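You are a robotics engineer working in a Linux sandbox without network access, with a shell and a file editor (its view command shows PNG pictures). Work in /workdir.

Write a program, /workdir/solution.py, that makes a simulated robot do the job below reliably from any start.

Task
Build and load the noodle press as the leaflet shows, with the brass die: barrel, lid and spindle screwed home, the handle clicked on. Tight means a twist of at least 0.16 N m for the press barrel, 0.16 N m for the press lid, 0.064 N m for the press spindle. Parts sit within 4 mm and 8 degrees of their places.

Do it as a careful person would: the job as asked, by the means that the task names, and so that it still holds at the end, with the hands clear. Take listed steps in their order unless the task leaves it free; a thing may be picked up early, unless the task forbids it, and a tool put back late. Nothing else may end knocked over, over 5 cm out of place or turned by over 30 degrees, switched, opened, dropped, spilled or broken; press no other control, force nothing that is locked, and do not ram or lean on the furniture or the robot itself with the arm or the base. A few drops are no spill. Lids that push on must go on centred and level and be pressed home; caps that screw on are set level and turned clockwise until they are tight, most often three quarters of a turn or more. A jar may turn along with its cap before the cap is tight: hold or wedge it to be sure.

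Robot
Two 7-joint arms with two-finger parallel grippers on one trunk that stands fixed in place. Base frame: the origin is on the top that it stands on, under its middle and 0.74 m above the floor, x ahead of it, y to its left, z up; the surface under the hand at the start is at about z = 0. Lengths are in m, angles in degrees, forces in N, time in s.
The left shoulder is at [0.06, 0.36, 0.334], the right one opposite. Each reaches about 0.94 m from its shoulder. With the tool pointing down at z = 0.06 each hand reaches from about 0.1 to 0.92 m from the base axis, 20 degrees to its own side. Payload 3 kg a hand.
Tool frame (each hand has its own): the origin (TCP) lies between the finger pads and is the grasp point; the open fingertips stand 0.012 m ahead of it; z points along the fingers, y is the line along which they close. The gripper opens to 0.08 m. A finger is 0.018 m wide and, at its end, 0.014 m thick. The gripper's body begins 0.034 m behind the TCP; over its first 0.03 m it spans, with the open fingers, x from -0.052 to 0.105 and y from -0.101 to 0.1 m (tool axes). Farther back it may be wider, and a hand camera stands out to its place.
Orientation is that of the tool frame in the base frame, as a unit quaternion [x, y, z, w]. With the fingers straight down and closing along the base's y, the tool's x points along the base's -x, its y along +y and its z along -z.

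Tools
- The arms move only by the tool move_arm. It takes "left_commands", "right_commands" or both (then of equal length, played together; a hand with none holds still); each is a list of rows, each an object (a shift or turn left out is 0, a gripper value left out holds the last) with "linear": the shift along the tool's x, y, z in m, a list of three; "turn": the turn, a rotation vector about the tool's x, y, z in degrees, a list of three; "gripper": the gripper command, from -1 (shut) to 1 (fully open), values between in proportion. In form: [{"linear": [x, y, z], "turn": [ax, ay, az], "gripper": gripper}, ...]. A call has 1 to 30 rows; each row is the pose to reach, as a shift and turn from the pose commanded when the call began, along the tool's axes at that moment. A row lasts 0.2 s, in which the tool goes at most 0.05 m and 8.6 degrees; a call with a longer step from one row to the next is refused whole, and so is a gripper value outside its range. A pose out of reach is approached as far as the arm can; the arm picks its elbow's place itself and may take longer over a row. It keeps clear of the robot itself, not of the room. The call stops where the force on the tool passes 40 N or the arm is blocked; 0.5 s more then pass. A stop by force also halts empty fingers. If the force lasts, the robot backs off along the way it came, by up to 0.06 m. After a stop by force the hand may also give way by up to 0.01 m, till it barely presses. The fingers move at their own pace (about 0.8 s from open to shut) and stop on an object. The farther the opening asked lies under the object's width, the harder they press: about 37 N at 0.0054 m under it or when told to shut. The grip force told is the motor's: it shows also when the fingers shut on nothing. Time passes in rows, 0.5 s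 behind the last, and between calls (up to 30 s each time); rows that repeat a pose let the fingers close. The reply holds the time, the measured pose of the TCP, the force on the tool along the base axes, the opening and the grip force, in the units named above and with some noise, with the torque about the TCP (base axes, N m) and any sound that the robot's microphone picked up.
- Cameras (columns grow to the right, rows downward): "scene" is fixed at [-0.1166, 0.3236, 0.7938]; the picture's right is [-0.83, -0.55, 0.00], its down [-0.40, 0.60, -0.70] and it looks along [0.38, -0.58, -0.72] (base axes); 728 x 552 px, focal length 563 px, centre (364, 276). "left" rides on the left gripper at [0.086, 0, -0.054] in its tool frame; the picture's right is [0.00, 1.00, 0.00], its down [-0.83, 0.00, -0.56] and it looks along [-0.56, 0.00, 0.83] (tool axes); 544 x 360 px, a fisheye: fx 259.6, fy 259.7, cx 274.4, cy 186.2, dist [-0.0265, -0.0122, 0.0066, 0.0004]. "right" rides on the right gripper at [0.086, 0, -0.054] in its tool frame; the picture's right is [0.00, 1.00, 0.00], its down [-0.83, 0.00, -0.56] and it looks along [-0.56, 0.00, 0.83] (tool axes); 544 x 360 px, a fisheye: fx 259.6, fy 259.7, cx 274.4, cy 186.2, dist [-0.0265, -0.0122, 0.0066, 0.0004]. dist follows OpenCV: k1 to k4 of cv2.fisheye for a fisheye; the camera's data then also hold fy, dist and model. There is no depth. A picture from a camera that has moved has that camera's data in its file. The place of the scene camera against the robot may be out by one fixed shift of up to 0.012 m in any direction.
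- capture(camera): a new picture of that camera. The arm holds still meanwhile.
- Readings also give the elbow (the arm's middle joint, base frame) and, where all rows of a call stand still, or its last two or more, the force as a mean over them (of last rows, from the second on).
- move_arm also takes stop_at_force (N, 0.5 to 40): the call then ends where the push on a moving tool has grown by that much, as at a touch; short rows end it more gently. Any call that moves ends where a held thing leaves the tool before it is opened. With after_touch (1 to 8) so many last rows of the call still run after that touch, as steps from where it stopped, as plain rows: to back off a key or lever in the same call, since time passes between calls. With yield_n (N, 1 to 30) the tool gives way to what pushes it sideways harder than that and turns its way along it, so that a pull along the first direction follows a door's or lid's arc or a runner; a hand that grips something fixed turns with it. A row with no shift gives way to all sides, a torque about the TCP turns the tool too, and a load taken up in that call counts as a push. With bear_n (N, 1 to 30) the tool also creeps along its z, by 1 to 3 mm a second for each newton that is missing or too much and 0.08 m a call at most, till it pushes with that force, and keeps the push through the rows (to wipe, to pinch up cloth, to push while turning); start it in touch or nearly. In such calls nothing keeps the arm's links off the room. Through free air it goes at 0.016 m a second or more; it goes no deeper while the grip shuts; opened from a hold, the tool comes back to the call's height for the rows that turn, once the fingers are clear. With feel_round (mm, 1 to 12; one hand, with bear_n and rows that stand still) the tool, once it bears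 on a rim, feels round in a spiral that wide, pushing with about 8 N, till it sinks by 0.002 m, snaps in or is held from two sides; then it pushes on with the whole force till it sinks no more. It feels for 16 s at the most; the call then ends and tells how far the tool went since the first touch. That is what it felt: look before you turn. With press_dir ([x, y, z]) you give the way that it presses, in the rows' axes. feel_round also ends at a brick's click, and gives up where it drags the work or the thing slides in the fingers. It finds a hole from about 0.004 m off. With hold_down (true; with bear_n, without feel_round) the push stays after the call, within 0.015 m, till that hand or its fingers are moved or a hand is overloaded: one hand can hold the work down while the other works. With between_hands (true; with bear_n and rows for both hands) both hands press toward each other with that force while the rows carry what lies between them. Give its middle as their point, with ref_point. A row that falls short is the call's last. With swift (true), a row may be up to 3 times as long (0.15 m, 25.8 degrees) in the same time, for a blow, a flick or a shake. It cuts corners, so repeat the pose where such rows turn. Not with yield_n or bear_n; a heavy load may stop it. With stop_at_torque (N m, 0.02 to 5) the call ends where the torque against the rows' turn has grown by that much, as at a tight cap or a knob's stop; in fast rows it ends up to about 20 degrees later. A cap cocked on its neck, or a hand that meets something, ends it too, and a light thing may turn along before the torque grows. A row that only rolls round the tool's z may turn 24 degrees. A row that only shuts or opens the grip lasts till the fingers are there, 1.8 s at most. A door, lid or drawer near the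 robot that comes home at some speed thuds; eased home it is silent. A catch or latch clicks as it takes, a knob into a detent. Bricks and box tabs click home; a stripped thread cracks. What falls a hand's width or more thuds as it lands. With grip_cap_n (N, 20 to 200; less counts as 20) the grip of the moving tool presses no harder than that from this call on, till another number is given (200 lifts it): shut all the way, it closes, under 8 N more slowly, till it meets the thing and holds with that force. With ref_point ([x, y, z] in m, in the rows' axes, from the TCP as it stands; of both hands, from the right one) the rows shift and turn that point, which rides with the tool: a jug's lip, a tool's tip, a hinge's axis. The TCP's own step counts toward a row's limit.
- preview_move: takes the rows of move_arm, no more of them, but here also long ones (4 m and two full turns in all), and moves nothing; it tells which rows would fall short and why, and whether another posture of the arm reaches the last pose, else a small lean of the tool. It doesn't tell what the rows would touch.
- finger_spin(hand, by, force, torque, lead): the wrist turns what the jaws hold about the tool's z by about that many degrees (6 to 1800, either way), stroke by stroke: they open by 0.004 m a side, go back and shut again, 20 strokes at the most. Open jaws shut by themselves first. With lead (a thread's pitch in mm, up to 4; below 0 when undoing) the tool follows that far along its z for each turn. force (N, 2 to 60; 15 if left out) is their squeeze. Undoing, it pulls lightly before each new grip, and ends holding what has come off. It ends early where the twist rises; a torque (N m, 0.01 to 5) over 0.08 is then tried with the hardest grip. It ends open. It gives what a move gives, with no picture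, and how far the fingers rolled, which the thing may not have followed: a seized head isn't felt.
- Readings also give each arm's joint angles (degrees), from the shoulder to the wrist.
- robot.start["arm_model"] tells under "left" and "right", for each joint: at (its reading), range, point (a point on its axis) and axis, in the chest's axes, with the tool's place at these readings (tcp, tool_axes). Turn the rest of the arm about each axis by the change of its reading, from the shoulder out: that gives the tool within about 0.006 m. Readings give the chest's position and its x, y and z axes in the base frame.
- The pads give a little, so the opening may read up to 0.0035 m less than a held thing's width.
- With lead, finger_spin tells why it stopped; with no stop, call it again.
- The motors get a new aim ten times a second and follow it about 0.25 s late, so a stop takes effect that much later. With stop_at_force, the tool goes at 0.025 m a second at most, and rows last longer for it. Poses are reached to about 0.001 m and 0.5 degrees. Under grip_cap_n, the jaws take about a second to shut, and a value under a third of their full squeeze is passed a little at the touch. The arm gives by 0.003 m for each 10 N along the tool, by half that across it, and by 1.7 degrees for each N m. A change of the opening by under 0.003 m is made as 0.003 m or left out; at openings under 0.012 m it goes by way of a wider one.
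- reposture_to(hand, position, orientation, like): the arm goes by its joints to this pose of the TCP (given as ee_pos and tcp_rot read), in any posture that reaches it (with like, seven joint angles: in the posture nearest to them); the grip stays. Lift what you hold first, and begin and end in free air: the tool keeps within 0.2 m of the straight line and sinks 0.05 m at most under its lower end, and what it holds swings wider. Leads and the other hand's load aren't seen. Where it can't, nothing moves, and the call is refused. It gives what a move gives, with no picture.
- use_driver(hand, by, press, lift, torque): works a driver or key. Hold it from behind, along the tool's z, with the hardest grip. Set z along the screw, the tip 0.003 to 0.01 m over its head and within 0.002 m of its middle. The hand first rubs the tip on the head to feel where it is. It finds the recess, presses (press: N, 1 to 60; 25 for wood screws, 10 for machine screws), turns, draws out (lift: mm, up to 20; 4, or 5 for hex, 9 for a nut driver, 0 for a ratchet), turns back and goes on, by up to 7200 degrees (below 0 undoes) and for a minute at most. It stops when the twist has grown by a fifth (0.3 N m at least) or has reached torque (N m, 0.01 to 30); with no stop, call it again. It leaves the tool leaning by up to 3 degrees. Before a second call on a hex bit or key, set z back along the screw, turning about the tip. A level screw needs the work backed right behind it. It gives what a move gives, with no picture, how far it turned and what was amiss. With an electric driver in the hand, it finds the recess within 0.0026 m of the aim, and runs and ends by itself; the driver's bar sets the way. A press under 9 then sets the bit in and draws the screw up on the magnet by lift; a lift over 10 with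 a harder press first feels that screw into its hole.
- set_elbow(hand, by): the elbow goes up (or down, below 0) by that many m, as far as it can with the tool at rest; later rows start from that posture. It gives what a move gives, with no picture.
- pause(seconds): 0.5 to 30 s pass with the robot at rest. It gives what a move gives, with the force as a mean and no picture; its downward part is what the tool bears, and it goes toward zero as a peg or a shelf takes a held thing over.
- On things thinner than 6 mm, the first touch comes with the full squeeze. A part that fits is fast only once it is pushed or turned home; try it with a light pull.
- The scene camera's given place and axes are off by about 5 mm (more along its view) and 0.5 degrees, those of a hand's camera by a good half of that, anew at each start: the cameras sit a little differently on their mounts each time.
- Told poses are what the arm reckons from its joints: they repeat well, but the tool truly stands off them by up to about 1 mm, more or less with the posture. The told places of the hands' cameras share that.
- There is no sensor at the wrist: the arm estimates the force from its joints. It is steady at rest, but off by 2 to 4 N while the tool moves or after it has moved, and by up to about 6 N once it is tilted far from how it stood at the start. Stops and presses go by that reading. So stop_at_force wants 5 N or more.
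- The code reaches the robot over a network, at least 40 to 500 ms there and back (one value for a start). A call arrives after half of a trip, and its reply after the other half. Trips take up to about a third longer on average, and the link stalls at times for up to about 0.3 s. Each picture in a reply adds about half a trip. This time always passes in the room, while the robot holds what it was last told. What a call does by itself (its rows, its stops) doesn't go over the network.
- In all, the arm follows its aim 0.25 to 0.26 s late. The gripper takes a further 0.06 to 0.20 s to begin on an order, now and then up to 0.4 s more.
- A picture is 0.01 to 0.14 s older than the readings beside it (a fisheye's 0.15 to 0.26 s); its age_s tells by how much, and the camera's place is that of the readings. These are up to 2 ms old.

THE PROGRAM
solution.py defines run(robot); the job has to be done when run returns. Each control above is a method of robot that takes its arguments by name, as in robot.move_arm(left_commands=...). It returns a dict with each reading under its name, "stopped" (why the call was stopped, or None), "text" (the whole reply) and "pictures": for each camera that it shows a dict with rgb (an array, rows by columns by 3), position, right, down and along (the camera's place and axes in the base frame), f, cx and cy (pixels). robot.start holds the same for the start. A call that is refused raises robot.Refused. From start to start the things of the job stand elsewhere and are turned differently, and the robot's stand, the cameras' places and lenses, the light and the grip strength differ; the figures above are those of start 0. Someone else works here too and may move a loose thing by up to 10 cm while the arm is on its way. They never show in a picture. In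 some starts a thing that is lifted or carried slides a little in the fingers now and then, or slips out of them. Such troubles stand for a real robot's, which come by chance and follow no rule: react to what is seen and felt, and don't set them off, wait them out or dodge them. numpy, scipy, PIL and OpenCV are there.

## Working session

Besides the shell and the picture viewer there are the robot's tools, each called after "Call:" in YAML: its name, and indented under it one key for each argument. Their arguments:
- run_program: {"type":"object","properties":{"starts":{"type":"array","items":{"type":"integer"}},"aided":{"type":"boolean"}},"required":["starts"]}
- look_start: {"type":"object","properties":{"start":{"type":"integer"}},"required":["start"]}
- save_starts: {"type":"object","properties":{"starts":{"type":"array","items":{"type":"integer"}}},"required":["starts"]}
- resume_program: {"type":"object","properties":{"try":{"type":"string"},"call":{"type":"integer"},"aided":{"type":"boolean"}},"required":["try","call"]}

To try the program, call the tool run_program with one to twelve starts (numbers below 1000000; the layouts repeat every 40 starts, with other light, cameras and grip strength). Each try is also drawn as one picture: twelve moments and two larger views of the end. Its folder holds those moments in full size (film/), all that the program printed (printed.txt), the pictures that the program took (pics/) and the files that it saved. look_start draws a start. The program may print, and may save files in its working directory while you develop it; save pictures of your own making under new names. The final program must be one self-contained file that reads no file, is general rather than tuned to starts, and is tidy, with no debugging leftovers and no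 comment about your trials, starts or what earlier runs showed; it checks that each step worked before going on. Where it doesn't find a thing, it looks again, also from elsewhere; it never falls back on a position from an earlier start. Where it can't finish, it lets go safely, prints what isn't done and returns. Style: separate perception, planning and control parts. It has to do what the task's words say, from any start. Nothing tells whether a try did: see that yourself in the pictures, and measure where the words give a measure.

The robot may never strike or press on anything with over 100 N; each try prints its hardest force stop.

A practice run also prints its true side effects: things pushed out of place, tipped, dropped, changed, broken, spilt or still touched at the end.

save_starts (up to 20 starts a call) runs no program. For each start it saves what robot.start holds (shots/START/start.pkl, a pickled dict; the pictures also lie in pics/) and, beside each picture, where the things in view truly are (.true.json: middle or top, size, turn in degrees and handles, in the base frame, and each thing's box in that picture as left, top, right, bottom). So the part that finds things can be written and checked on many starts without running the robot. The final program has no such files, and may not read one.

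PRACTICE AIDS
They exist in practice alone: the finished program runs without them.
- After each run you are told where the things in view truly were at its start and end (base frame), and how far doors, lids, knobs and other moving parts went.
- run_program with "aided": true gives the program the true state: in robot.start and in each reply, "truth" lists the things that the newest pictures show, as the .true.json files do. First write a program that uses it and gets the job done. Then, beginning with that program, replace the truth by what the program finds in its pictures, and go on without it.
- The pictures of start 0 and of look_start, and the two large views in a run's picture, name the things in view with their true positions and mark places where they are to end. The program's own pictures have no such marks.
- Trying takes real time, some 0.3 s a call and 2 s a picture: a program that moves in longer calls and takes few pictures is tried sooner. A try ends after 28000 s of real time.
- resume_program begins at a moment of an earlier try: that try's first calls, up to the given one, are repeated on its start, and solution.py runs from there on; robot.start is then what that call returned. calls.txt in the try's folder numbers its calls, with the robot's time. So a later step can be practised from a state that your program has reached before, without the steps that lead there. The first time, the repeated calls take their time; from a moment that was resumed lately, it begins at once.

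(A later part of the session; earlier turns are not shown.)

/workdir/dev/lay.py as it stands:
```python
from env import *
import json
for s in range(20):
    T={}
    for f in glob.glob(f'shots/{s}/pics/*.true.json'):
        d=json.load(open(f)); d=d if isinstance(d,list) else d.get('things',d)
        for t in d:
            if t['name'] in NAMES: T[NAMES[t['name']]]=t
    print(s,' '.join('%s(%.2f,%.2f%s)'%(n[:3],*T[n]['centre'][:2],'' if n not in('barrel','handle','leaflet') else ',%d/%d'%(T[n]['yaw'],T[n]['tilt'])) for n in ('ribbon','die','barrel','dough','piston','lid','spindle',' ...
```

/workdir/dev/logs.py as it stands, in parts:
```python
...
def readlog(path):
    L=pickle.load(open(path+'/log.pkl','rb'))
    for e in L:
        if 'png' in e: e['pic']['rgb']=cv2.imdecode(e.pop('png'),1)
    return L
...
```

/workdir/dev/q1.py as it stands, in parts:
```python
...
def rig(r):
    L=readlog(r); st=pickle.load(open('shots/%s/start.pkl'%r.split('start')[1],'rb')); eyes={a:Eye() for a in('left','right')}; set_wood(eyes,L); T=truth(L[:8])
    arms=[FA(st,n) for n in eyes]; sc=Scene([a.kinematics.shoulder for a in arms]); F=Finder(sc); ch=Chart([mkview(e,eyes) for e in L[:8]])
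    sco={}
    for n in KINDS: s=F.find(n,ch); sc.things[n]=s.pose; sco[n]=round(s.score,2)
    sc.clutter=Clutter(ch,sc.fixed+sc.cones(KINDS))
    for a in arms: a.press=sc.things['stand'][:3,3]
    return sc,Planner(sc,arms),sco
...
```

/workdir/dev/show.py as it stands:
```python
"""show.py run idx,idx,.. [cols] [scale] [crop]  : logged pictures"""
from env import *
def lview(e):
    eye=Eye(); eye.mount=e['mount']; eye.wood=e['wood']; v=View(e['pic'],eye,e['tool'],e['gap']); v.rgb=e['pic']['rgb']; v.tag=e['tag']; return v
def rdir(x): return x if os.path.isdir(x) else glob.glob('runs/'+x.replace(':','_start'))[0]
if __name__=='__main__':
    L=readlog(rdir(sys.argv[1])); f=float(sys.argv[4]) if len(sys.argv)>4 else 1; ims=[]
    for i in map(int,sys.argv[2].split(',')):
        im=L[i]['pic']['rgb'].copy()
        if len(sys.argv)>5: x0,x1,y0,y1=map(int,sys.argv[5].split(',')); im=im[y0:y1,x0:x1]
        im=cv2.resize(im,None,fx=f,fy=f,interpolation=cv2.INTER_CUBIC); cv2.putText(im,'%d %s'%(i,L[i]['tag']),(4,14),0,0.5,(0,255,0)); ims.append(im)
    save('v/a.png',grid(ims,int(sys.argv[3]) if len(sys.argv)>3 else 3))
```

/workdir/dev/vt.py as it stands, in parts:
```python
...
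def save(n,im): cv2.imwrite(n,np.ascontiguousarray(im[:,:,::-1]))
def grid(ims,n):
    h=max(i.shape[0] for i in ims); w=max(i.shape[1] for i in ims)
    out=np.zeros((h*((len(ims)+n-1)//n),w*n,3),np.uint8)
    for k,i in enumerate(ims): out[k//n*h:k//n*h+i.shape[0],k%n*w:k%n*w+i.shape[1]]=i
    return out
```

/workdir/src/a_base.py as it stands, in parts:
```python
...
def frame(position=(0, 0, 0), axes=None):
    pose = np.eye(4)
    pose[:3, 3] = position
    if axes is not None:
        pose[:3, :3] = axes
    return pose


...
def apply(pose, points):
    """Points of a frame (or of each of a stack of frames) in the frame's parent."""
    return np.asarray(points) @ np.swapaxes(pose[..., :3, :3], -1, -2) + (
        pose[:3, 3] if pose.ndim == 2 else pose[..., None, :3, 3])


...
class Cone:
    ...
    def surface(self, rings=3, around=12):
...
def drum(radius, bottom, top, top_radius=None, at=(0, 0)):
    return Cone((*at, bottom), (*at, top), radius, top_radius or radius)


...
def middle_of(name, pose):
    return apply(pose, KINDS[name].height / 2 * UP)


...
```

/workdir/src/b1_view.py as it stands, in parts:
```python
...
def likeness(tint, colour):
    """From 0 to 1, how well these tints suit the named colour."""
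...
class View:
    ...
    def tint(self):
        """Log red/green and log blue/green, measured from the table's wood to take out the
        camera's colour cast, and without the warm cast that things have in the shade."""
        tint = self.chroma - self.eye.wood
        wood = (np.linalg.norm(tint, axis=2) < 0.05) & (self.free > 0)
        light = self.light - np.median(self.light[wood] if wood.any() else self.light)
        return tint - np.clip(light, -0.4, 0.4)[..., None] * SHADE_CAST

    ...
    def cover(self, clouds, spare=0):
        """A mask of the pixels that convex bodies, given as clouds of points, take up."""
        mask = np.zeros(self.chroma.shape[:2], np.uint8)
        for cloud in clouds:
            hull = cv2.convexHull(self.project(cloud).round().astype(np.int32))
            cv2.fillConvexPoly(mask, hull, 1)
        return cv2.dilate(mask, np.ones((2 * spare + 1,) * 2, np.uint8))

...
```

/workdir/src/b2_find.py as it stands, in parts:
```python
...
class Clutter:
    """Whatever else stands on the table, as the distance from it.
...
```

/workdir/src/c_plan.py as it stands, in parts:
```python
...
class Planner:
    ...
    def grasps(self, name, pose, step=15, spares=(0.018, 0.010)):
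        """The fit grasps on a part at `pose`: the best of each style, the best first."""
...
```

View /workdir/v/a.png

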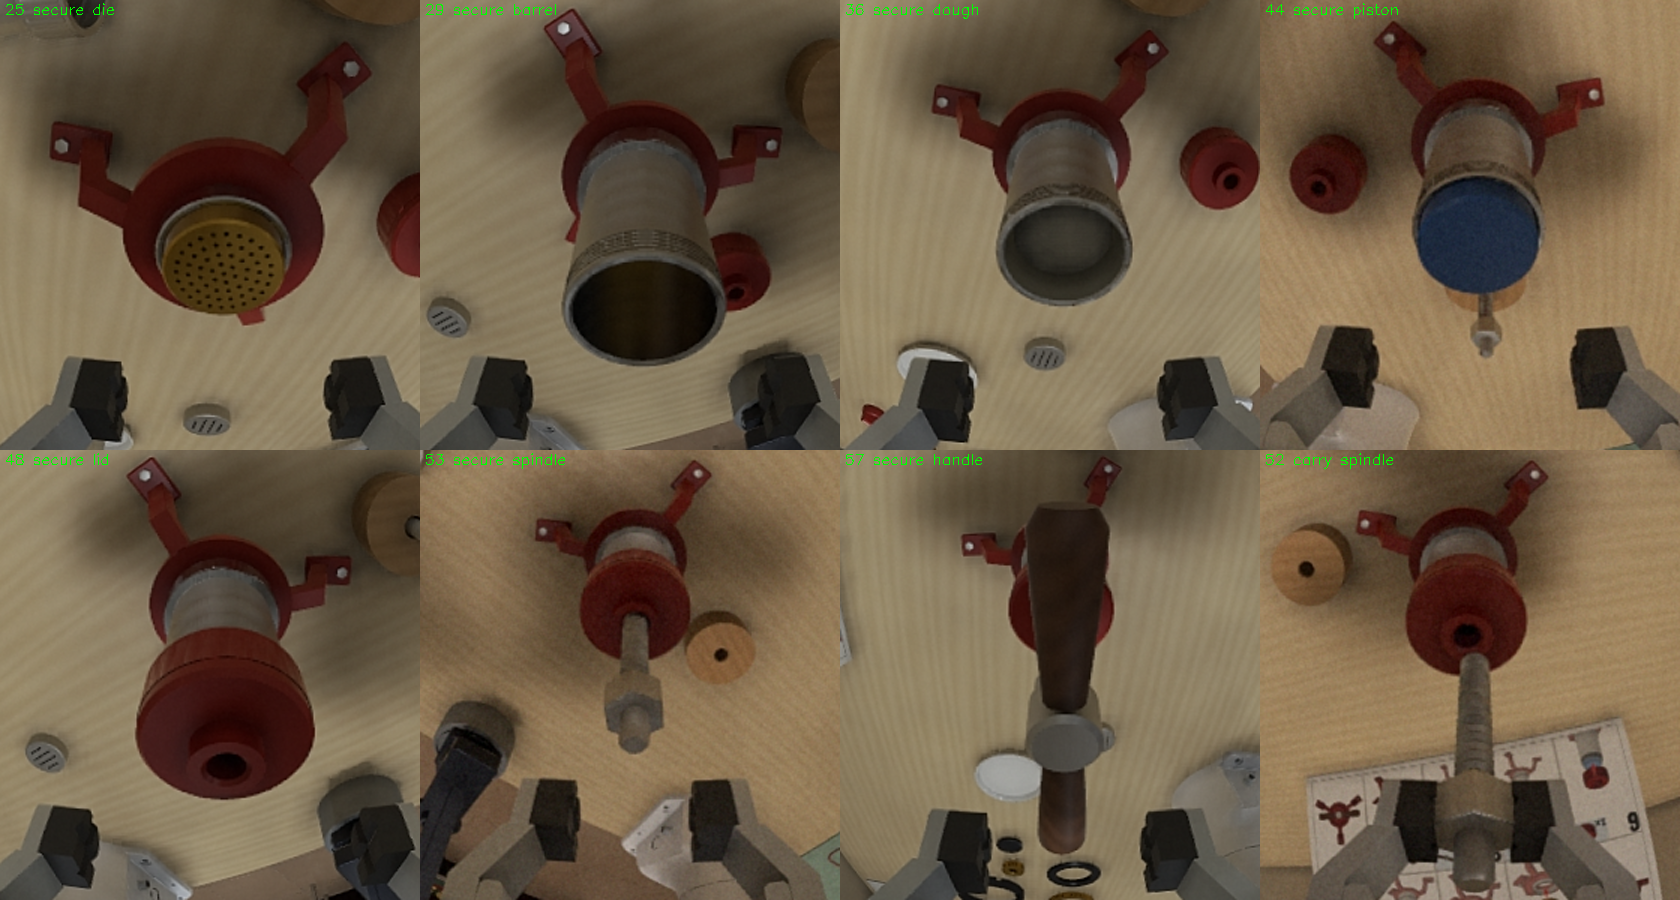

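```bash
cd /workdir; cat > /tmp/t.py <<'EOF'
import sys; sys.path.insert(0,'dev')
from show import *
for r in ('028:0','029:4'):
    for e in readlog(rdir(r)):
        if e['tag'] in('secure barrel','secure dough'):
            v=lview(e); P=apply(frame((*e['press'][:2],0)),drum(.015,.153,.154).surface(2,40)); m=v.cover([P])>0
            w=(np.linalg.norm(v.chroma-v.eye.wood,axis=2)<.05)&(v.free>0)
            print(r,e['tag'],np.median(v.tint[m],0),np.median(v.light[m])-np.median(v.light[w]),[likeness(v.tint[m],c).mean().round(2) for c in('cream','steel','wood','brass')])
EOF
python3 /tmp/t.py
```

```text
028:0 secure barrel [ 0.124  -0.2869] -1.3299963 [np.float32(0.0), np.float32(0.0), np.float32(0.01), np.float32(0.46)]
028:0 secure dough [-0.0564  0.1211] -0.8168192 [np.float32(0.94), np.float32(0.9), np.float32(0.07), np.float32(0.0)]
029:4 secure barrel [ 0.126  -0.3431] -1.5688128 [np.float32(0.0), np.float32(0.0), np.float32(0.01), np.float32(0.57)]
029:4 secure dough [-0.076   0.1214] -0.9673083 [np.float32(0.85), np.float32(0.92), np.float32(0.0), np.float32(0.0)]
```

```bash
cd /workdir; (python3 dev/q1.py 0 > /tmp/o0 & python3 dev/q1.py 1 > /tmp/o1; wait); cat /tmp/o0 /tmp/o1 | sed 's/\[.*//' | cut -c1-200; python3 dev/lay.py | cut -c1-200
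```

```text
t1 die r 0/0 c1.5 0.5s | bar r 15/78 c2.9 0.6s | dou l 15/15 c1.8 0.4s | pis r 0/0 c1.5 0.5s | lid r 0/0 c1.6 0.5s | spi r 0/0 c1.5 0.2s | han l 0/0 c1.6 0.1s |  
10 die l 15/15 c1.8 0.4s | bar l 30/63 c2.6 0.5s | dou r 15/15 c1.8 0.6s | pis l 0/0 c1.5 0.6s | lid r 0/0 c1.6 0.5s | spi r 0/0 c1.5 0.2s | han l 0/0 c1.5 0.1s |  
14 die r 15/15 c1.8 0.4s | bar l 0/93 c2.6 0.1s | dou l 0/0 c1.5 0.4s | pis r 15/15 c2.3 0.4s | lid r 15/15 c1.8 0.5s | spi l 15/15 c1.8 0.2s | han r 0/0 c1.5 0.1s |  
t3 die l 0/0 c1.5 0.3s | barrel FAIL 0.1s | dou r 0/0 c1.5 0.4s | pis l 0/0 c1.5 0.5s | lid l 15/15 c2.1 0.3s | spi l 0/0 c1.5 0.2s | han l 0/0 c1.9 0.1s |  
t5 die l 0/0 c1.5 0.4s | bar l 45/48 c3.2 1.0s | dou r 0/0 c1.5 0.3s | pis r 0/0 c1.5 0.4s | lid l 0/0 c1.5 0.6s | spi l 0/0 c1.5 0.2s | han r 0/0 c1.6 0.1s |  
t7 die r 15/15 c2.5 0.3s | barrel FAIL 0.1s | dou r 0/0 c1.7 0.5s | pis r 0/0 c1.5 0.4s | lid r 0/0 c1.5 0.5s | spi r 0/0 c1.5 0.2s | han l 0/0 c1.6 0.1s |  
t2 die l 0/0 c1.8 0.3s | bar l 30/63 c2.9 0.7s | dou l 0/0 c1.5 0.5s | pis l 0/0 c1.6 0.4s | lid r 30/30 c2.8 0.4s | spi l 0/0 c1.8 0.2s | han r 30/30 c4.4 0.1s |  
11 die r 0/0 c1.5 0.4s | barrel FAIL 0.1s | dou r 0/0 c1.8 0.3s | pis r 0/0 c1.7 0.4s | lid l 0/0 c1.6 0.4s | spi r 0/0 c1.5 0.2s | han l 30/30 c3.5 0.1s |  
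19 die r 0/0 c1.7 0.4s | barrel FAIL 0.1s | dou l 30/30 c2.3 0.5s | pis r 0/0 c1.6 0.4s | lid l 30/30 c2.3 0.6s | spi r 0/0 c1.5 0.2s | han r 0/0 c1.6 0.1s |  
t4 die l 0/0 c1.5 0.4s | bar r 30/63 c2.4 1.0s | dou r 0/0 c1.5 0.3s | pis l 0/0 c1.5 0.5s | lid r 0/0 c1.7 0.3s | spi l 0/0 c1.6 0.2s | han r 15/15 c2.9 0.1s |  
t6 die r 0/0 c1.9 0.5s | bar r 15/78 c3.6 0.5s | dou r 0/0 c1.5 0.4s | pis r 0/0 c1.8 0.3s | lid l 15/15 c1.9 0.5s | spi l 0/0 c1.5 0.2s | han l 0/0 c1.7 0.1s |  
t9 die r 0/0 c1.5 0.5s | bar r 45/48 c2.9 1.0s | dou l 15/15 c1.9 0.6s | pis l 0/0 c1.5 0.4s | lid r 0/0 c1.6 0.4s | spi r 0/0 c1.5 0.2s | han l TABLE 10/38 c1.9 5.8s |  
0 die(0.13,0.05) bar(0.37,-0.06,86/93) dou(0.38,0.07) pis(0.14,-0.11) lid(0.23,-0.33) spi(0.35,-0.30) han(0.44,-0.40,172/0) lea(0.58,-0.12,-91/0)
1 die(0.23,-0.04) bar(0.34,0.28,-50/93) dou(0.37,0.43) pis(0.45,-0.11) lid(0.47,0.04) spi(0.35,0.01) han(0.27,-0.15,149/0) lea(0.64,0.08,-92/0)
2 die(0.14,0.00) bar(0.41,-0.04,-6/93) dou(0.39,0.09) pis(0.41,-0.14) lid(0.23,-0.49) spi(0.27,-0.29) han(0.43,-0.59,145/0) lea(0.59,-0.14,-96/0)
3 rib(0.26,0.18) die(0.56,0.20) bar(0.20,-0.20,166/93) dou(0.35,0.22) pis(0.39,-0.32) lid(0.34,0.03) spi(0.36,-0.19) han(0.23,-0.31,-16/0) lea(0.59,-0.13,-86/0)
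4 rib(0.26,0.23) die(0.48,0.10) bar(0.43,-0.09,10/93) dou(0.37,0.31) pis(0.30,-0.27) lid(0.19,-0.02) spi(0.28,-0.14) han(0.39,-0.41,-62/0) lea(0.65,-0.10,-92/0)
5 rib(0.26,0.13) die(0.25,-0.26) bar(0.48,0.12,-55/93) dou(0.35,0.22) pis(0.48,-0.15) lid(0.47,0.01) spi(0.37,-0.27) han(0.47,-0.40,146/0) lea(0.65,-0.16,-91/0)
6 die(0.40,-0.20) bar(0.46,-0.04,22/93) dou(0.36,0.23) pis(0.49,-0.20) lid(0.32,-0.40) spi(0.40,-0.29) han(0.13,-0.14,-165/0) lea(0.63,-0.14,-90/0)
7 rib(0.26,0.38) die(0.39,0.18) bar(0.42,0.09,-123/93) dou(0.43,0.32) pis(0.46,-0.08) lid(0.18,0.02) spi(0.36,-0.04) han(0.25,-0.14,-47/0) lea(0.65,0.16,-88/0)
8 die(0.31,-0.27) bar(0.30,-0.04,56/89) dou(0.45,0.14) pis(0.45,-0.43) lid(0.22,-0.17) spi(0.47,-0.25) han(0.20,-0.57,32/0) lea(0.65,-0.28,-95/0)
9 rib(0.26,0.38) die(0.13,0.14) bar(0.47,0.04,120/93) dou(0.36,0.41) pis(0.13,-0.16) lid(0.47,0.22) spi(0.35,-0.06) han(0.15,-0.01,-10/0) lea(0.65,0.12,-84/0)
10 rib(0.26,0.38) die(0.47,0.42) bar(0.18,0.15,-120/93) dou(0.35,0.37) pis(0.31,-0.20) lid(0.48,0.07) spi(0.42,-0.04) han(0.20,-0.21,-120/0) lea(0.65,0.17,-84/0)
11 rib(0.26,0.28) die(0.32,-0.09) bar(0.36,0.19,-33/93) dou(0.29,0.38) pis(0.17,0.06) lid(0.12,-0.08) spi(0.43,-0.13) han(0.12,-0.20,-162/0) lea(0.61,0.03,-86/0)
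12 die(0.11,0.12) bar(0.38,0.23,-20/93) dou(0.28,0.48) pis(0.12,-0.11) lid(0.33,-0.00) spi(0.23,-0.06) han(0.35,-0.16,-96/0) lea(0.55,0.19,-90/0)
13 die(0.29,0.09) bar(0.41,-0.11,33/93) dou(0.39,0.24) pis(0.44,0.07) lid(0.22,-0.28) spi(0.44,-0.25) han(0.25,-0.41,57/0) lea(0.66,-0.12,-95/0)
14 rib(0.26,0.03) die(0.23,0.14) bar(0.15,-0.21,-88/93) dou(0.39,0.08) pis(0.29,-0.52) lid(0.42,-0.43) spi(0.32,-0.39) han(0.56,-0.55,170/0) lea(0.61,-0.08,-98/0)
15 die(0.12,0.02) bar(0.35,0.15,46/93) dou(0.45,0.45) pis(0.15,0.16) lid(0.27,-0.21) spi(0.34,-0.00) han(0.38,-0.17,73/0) lea(0.57,0.12,-89/0)
16 die(0.38,0.02) bar(0.46,-0.10,57/93) dou(0.34,0.23) pis(0.20,-0.19) lid(0.38,-0.21) spi(0.31,-0.33) han(0.43,-0.47,157/0) lea(0.63,-0.10,-89/0)
17 die(0.36,0.01) bar(0.16,0.13,-39/93) dou(0.38,0.18) pis(0.39,-0.27) lid(0.39,-0.13) spi(0.24,-0.21) han(0.28,-0.37,-63/0) lea(0.67,0.03,-89/0)
18 die(0.52,0.20) bar(0.29,0.26,15/93) dou(0.46,0.37) pis(0.34,-0.12) lid(0.45,0.12) spi(0.31,0.02) han(0.30,-0.23,176/0) lea(0.66,0.06,-92/0)
19 rib(0.21,0.43) die(0.41,0.21) bar(0.28,0.27,151/93) dou(0.38,0.52) pis(0.41,0.05) lid(0.23,-0.16) spi(0.31,-0.01) han(0.15,0.08,-108/0) lea(0.60,0.24,-92/0)
```

```bash
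cd /workdir; cat > dev/q13.py <<'EOF'
from q1 import *
def plot(sc,c,half=.22,n=440,extra=()):
    a=(np.arange(n)/n*2-1)*half; P=np.stack([c[0]-a[:,None]+0*a,c[1]-a[None]+0*a[:,None],0*a[:,None]+0*a],-1)
    h=ndimage.map_coordinates(sc.clutter.heights,np.moveaxis(((P-sc.clutter.corner)/Clutter.CELL)[...,:2],-1,0),order=0)
    im=np.zeros((n,n,3),np.uint8)+30; im[h>0]=np.c_[np.clip(90+h[h>0]*1500,0,255),0*h[h>0]+60,0*h[h>0]+60]
    f=lambda p:np.rint(np.stack([(c[1]-p[...,1])/half+1,(c[0]-p[...,0])/half+1],-1)*n/2).astype(np.int32)
    for name,cones in [('',sc.fixed)]+[(k,sc.cones([k])) for k in sc.things]:
        for cone in cones: cv2.polylines(im,[cv2.convexHull(f(cone.surface(2,24)))],True,(255,255,0) if name=='barrel' else (200,200,200),1)
    for pts in extra:
        for p in f(pts): cv2.circle(im,tuple(p.tolist()),1,(0,255,0),-1)
    return im
if __name__=='__main__':
  ims=[]
  for r in ('runs/027_start3','runs/027_start7','runs/027_start11','runs/027_start19'):
    sc,P,sco=rig(r); sc.things['die']=frame((*P.arms[0].press[:2],.067)); sc.press.append('die'); pickle.dump(sc,open('/tmp/sc%s.pkl'%r.split('start')[1],'wb'))
    p=sc.things['barrel']; print(r,middle_of('barrel',p),p[:3,2],len(P.grasps('barrel',p)),len(P.grasps('barrel',p,5,(.007,))))
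    ims.append(plot(sc,middle_of('barrel',p)))
  save('v/a.png',grid(ims,4))
EOF
python3 dev/q13.py
```

```text
runs/027_start3 [ 0.1974 -0.197   0.0277] [-0.965   0.2578 -0.0471] 0 0
runs/027_start7 [0.4257 0.081  0.0277] [ 0.5928  0.804  -0.0471] 0 0
runs/027_start11 [0.3628 0.1993 0.0277] [ 0.8443 -0.5339 -0.0471] 0 0
runs/027_start19 [0.2793 0.2654 0.0277] [-0.8663  0.4973 -0.0471] 0 0
```

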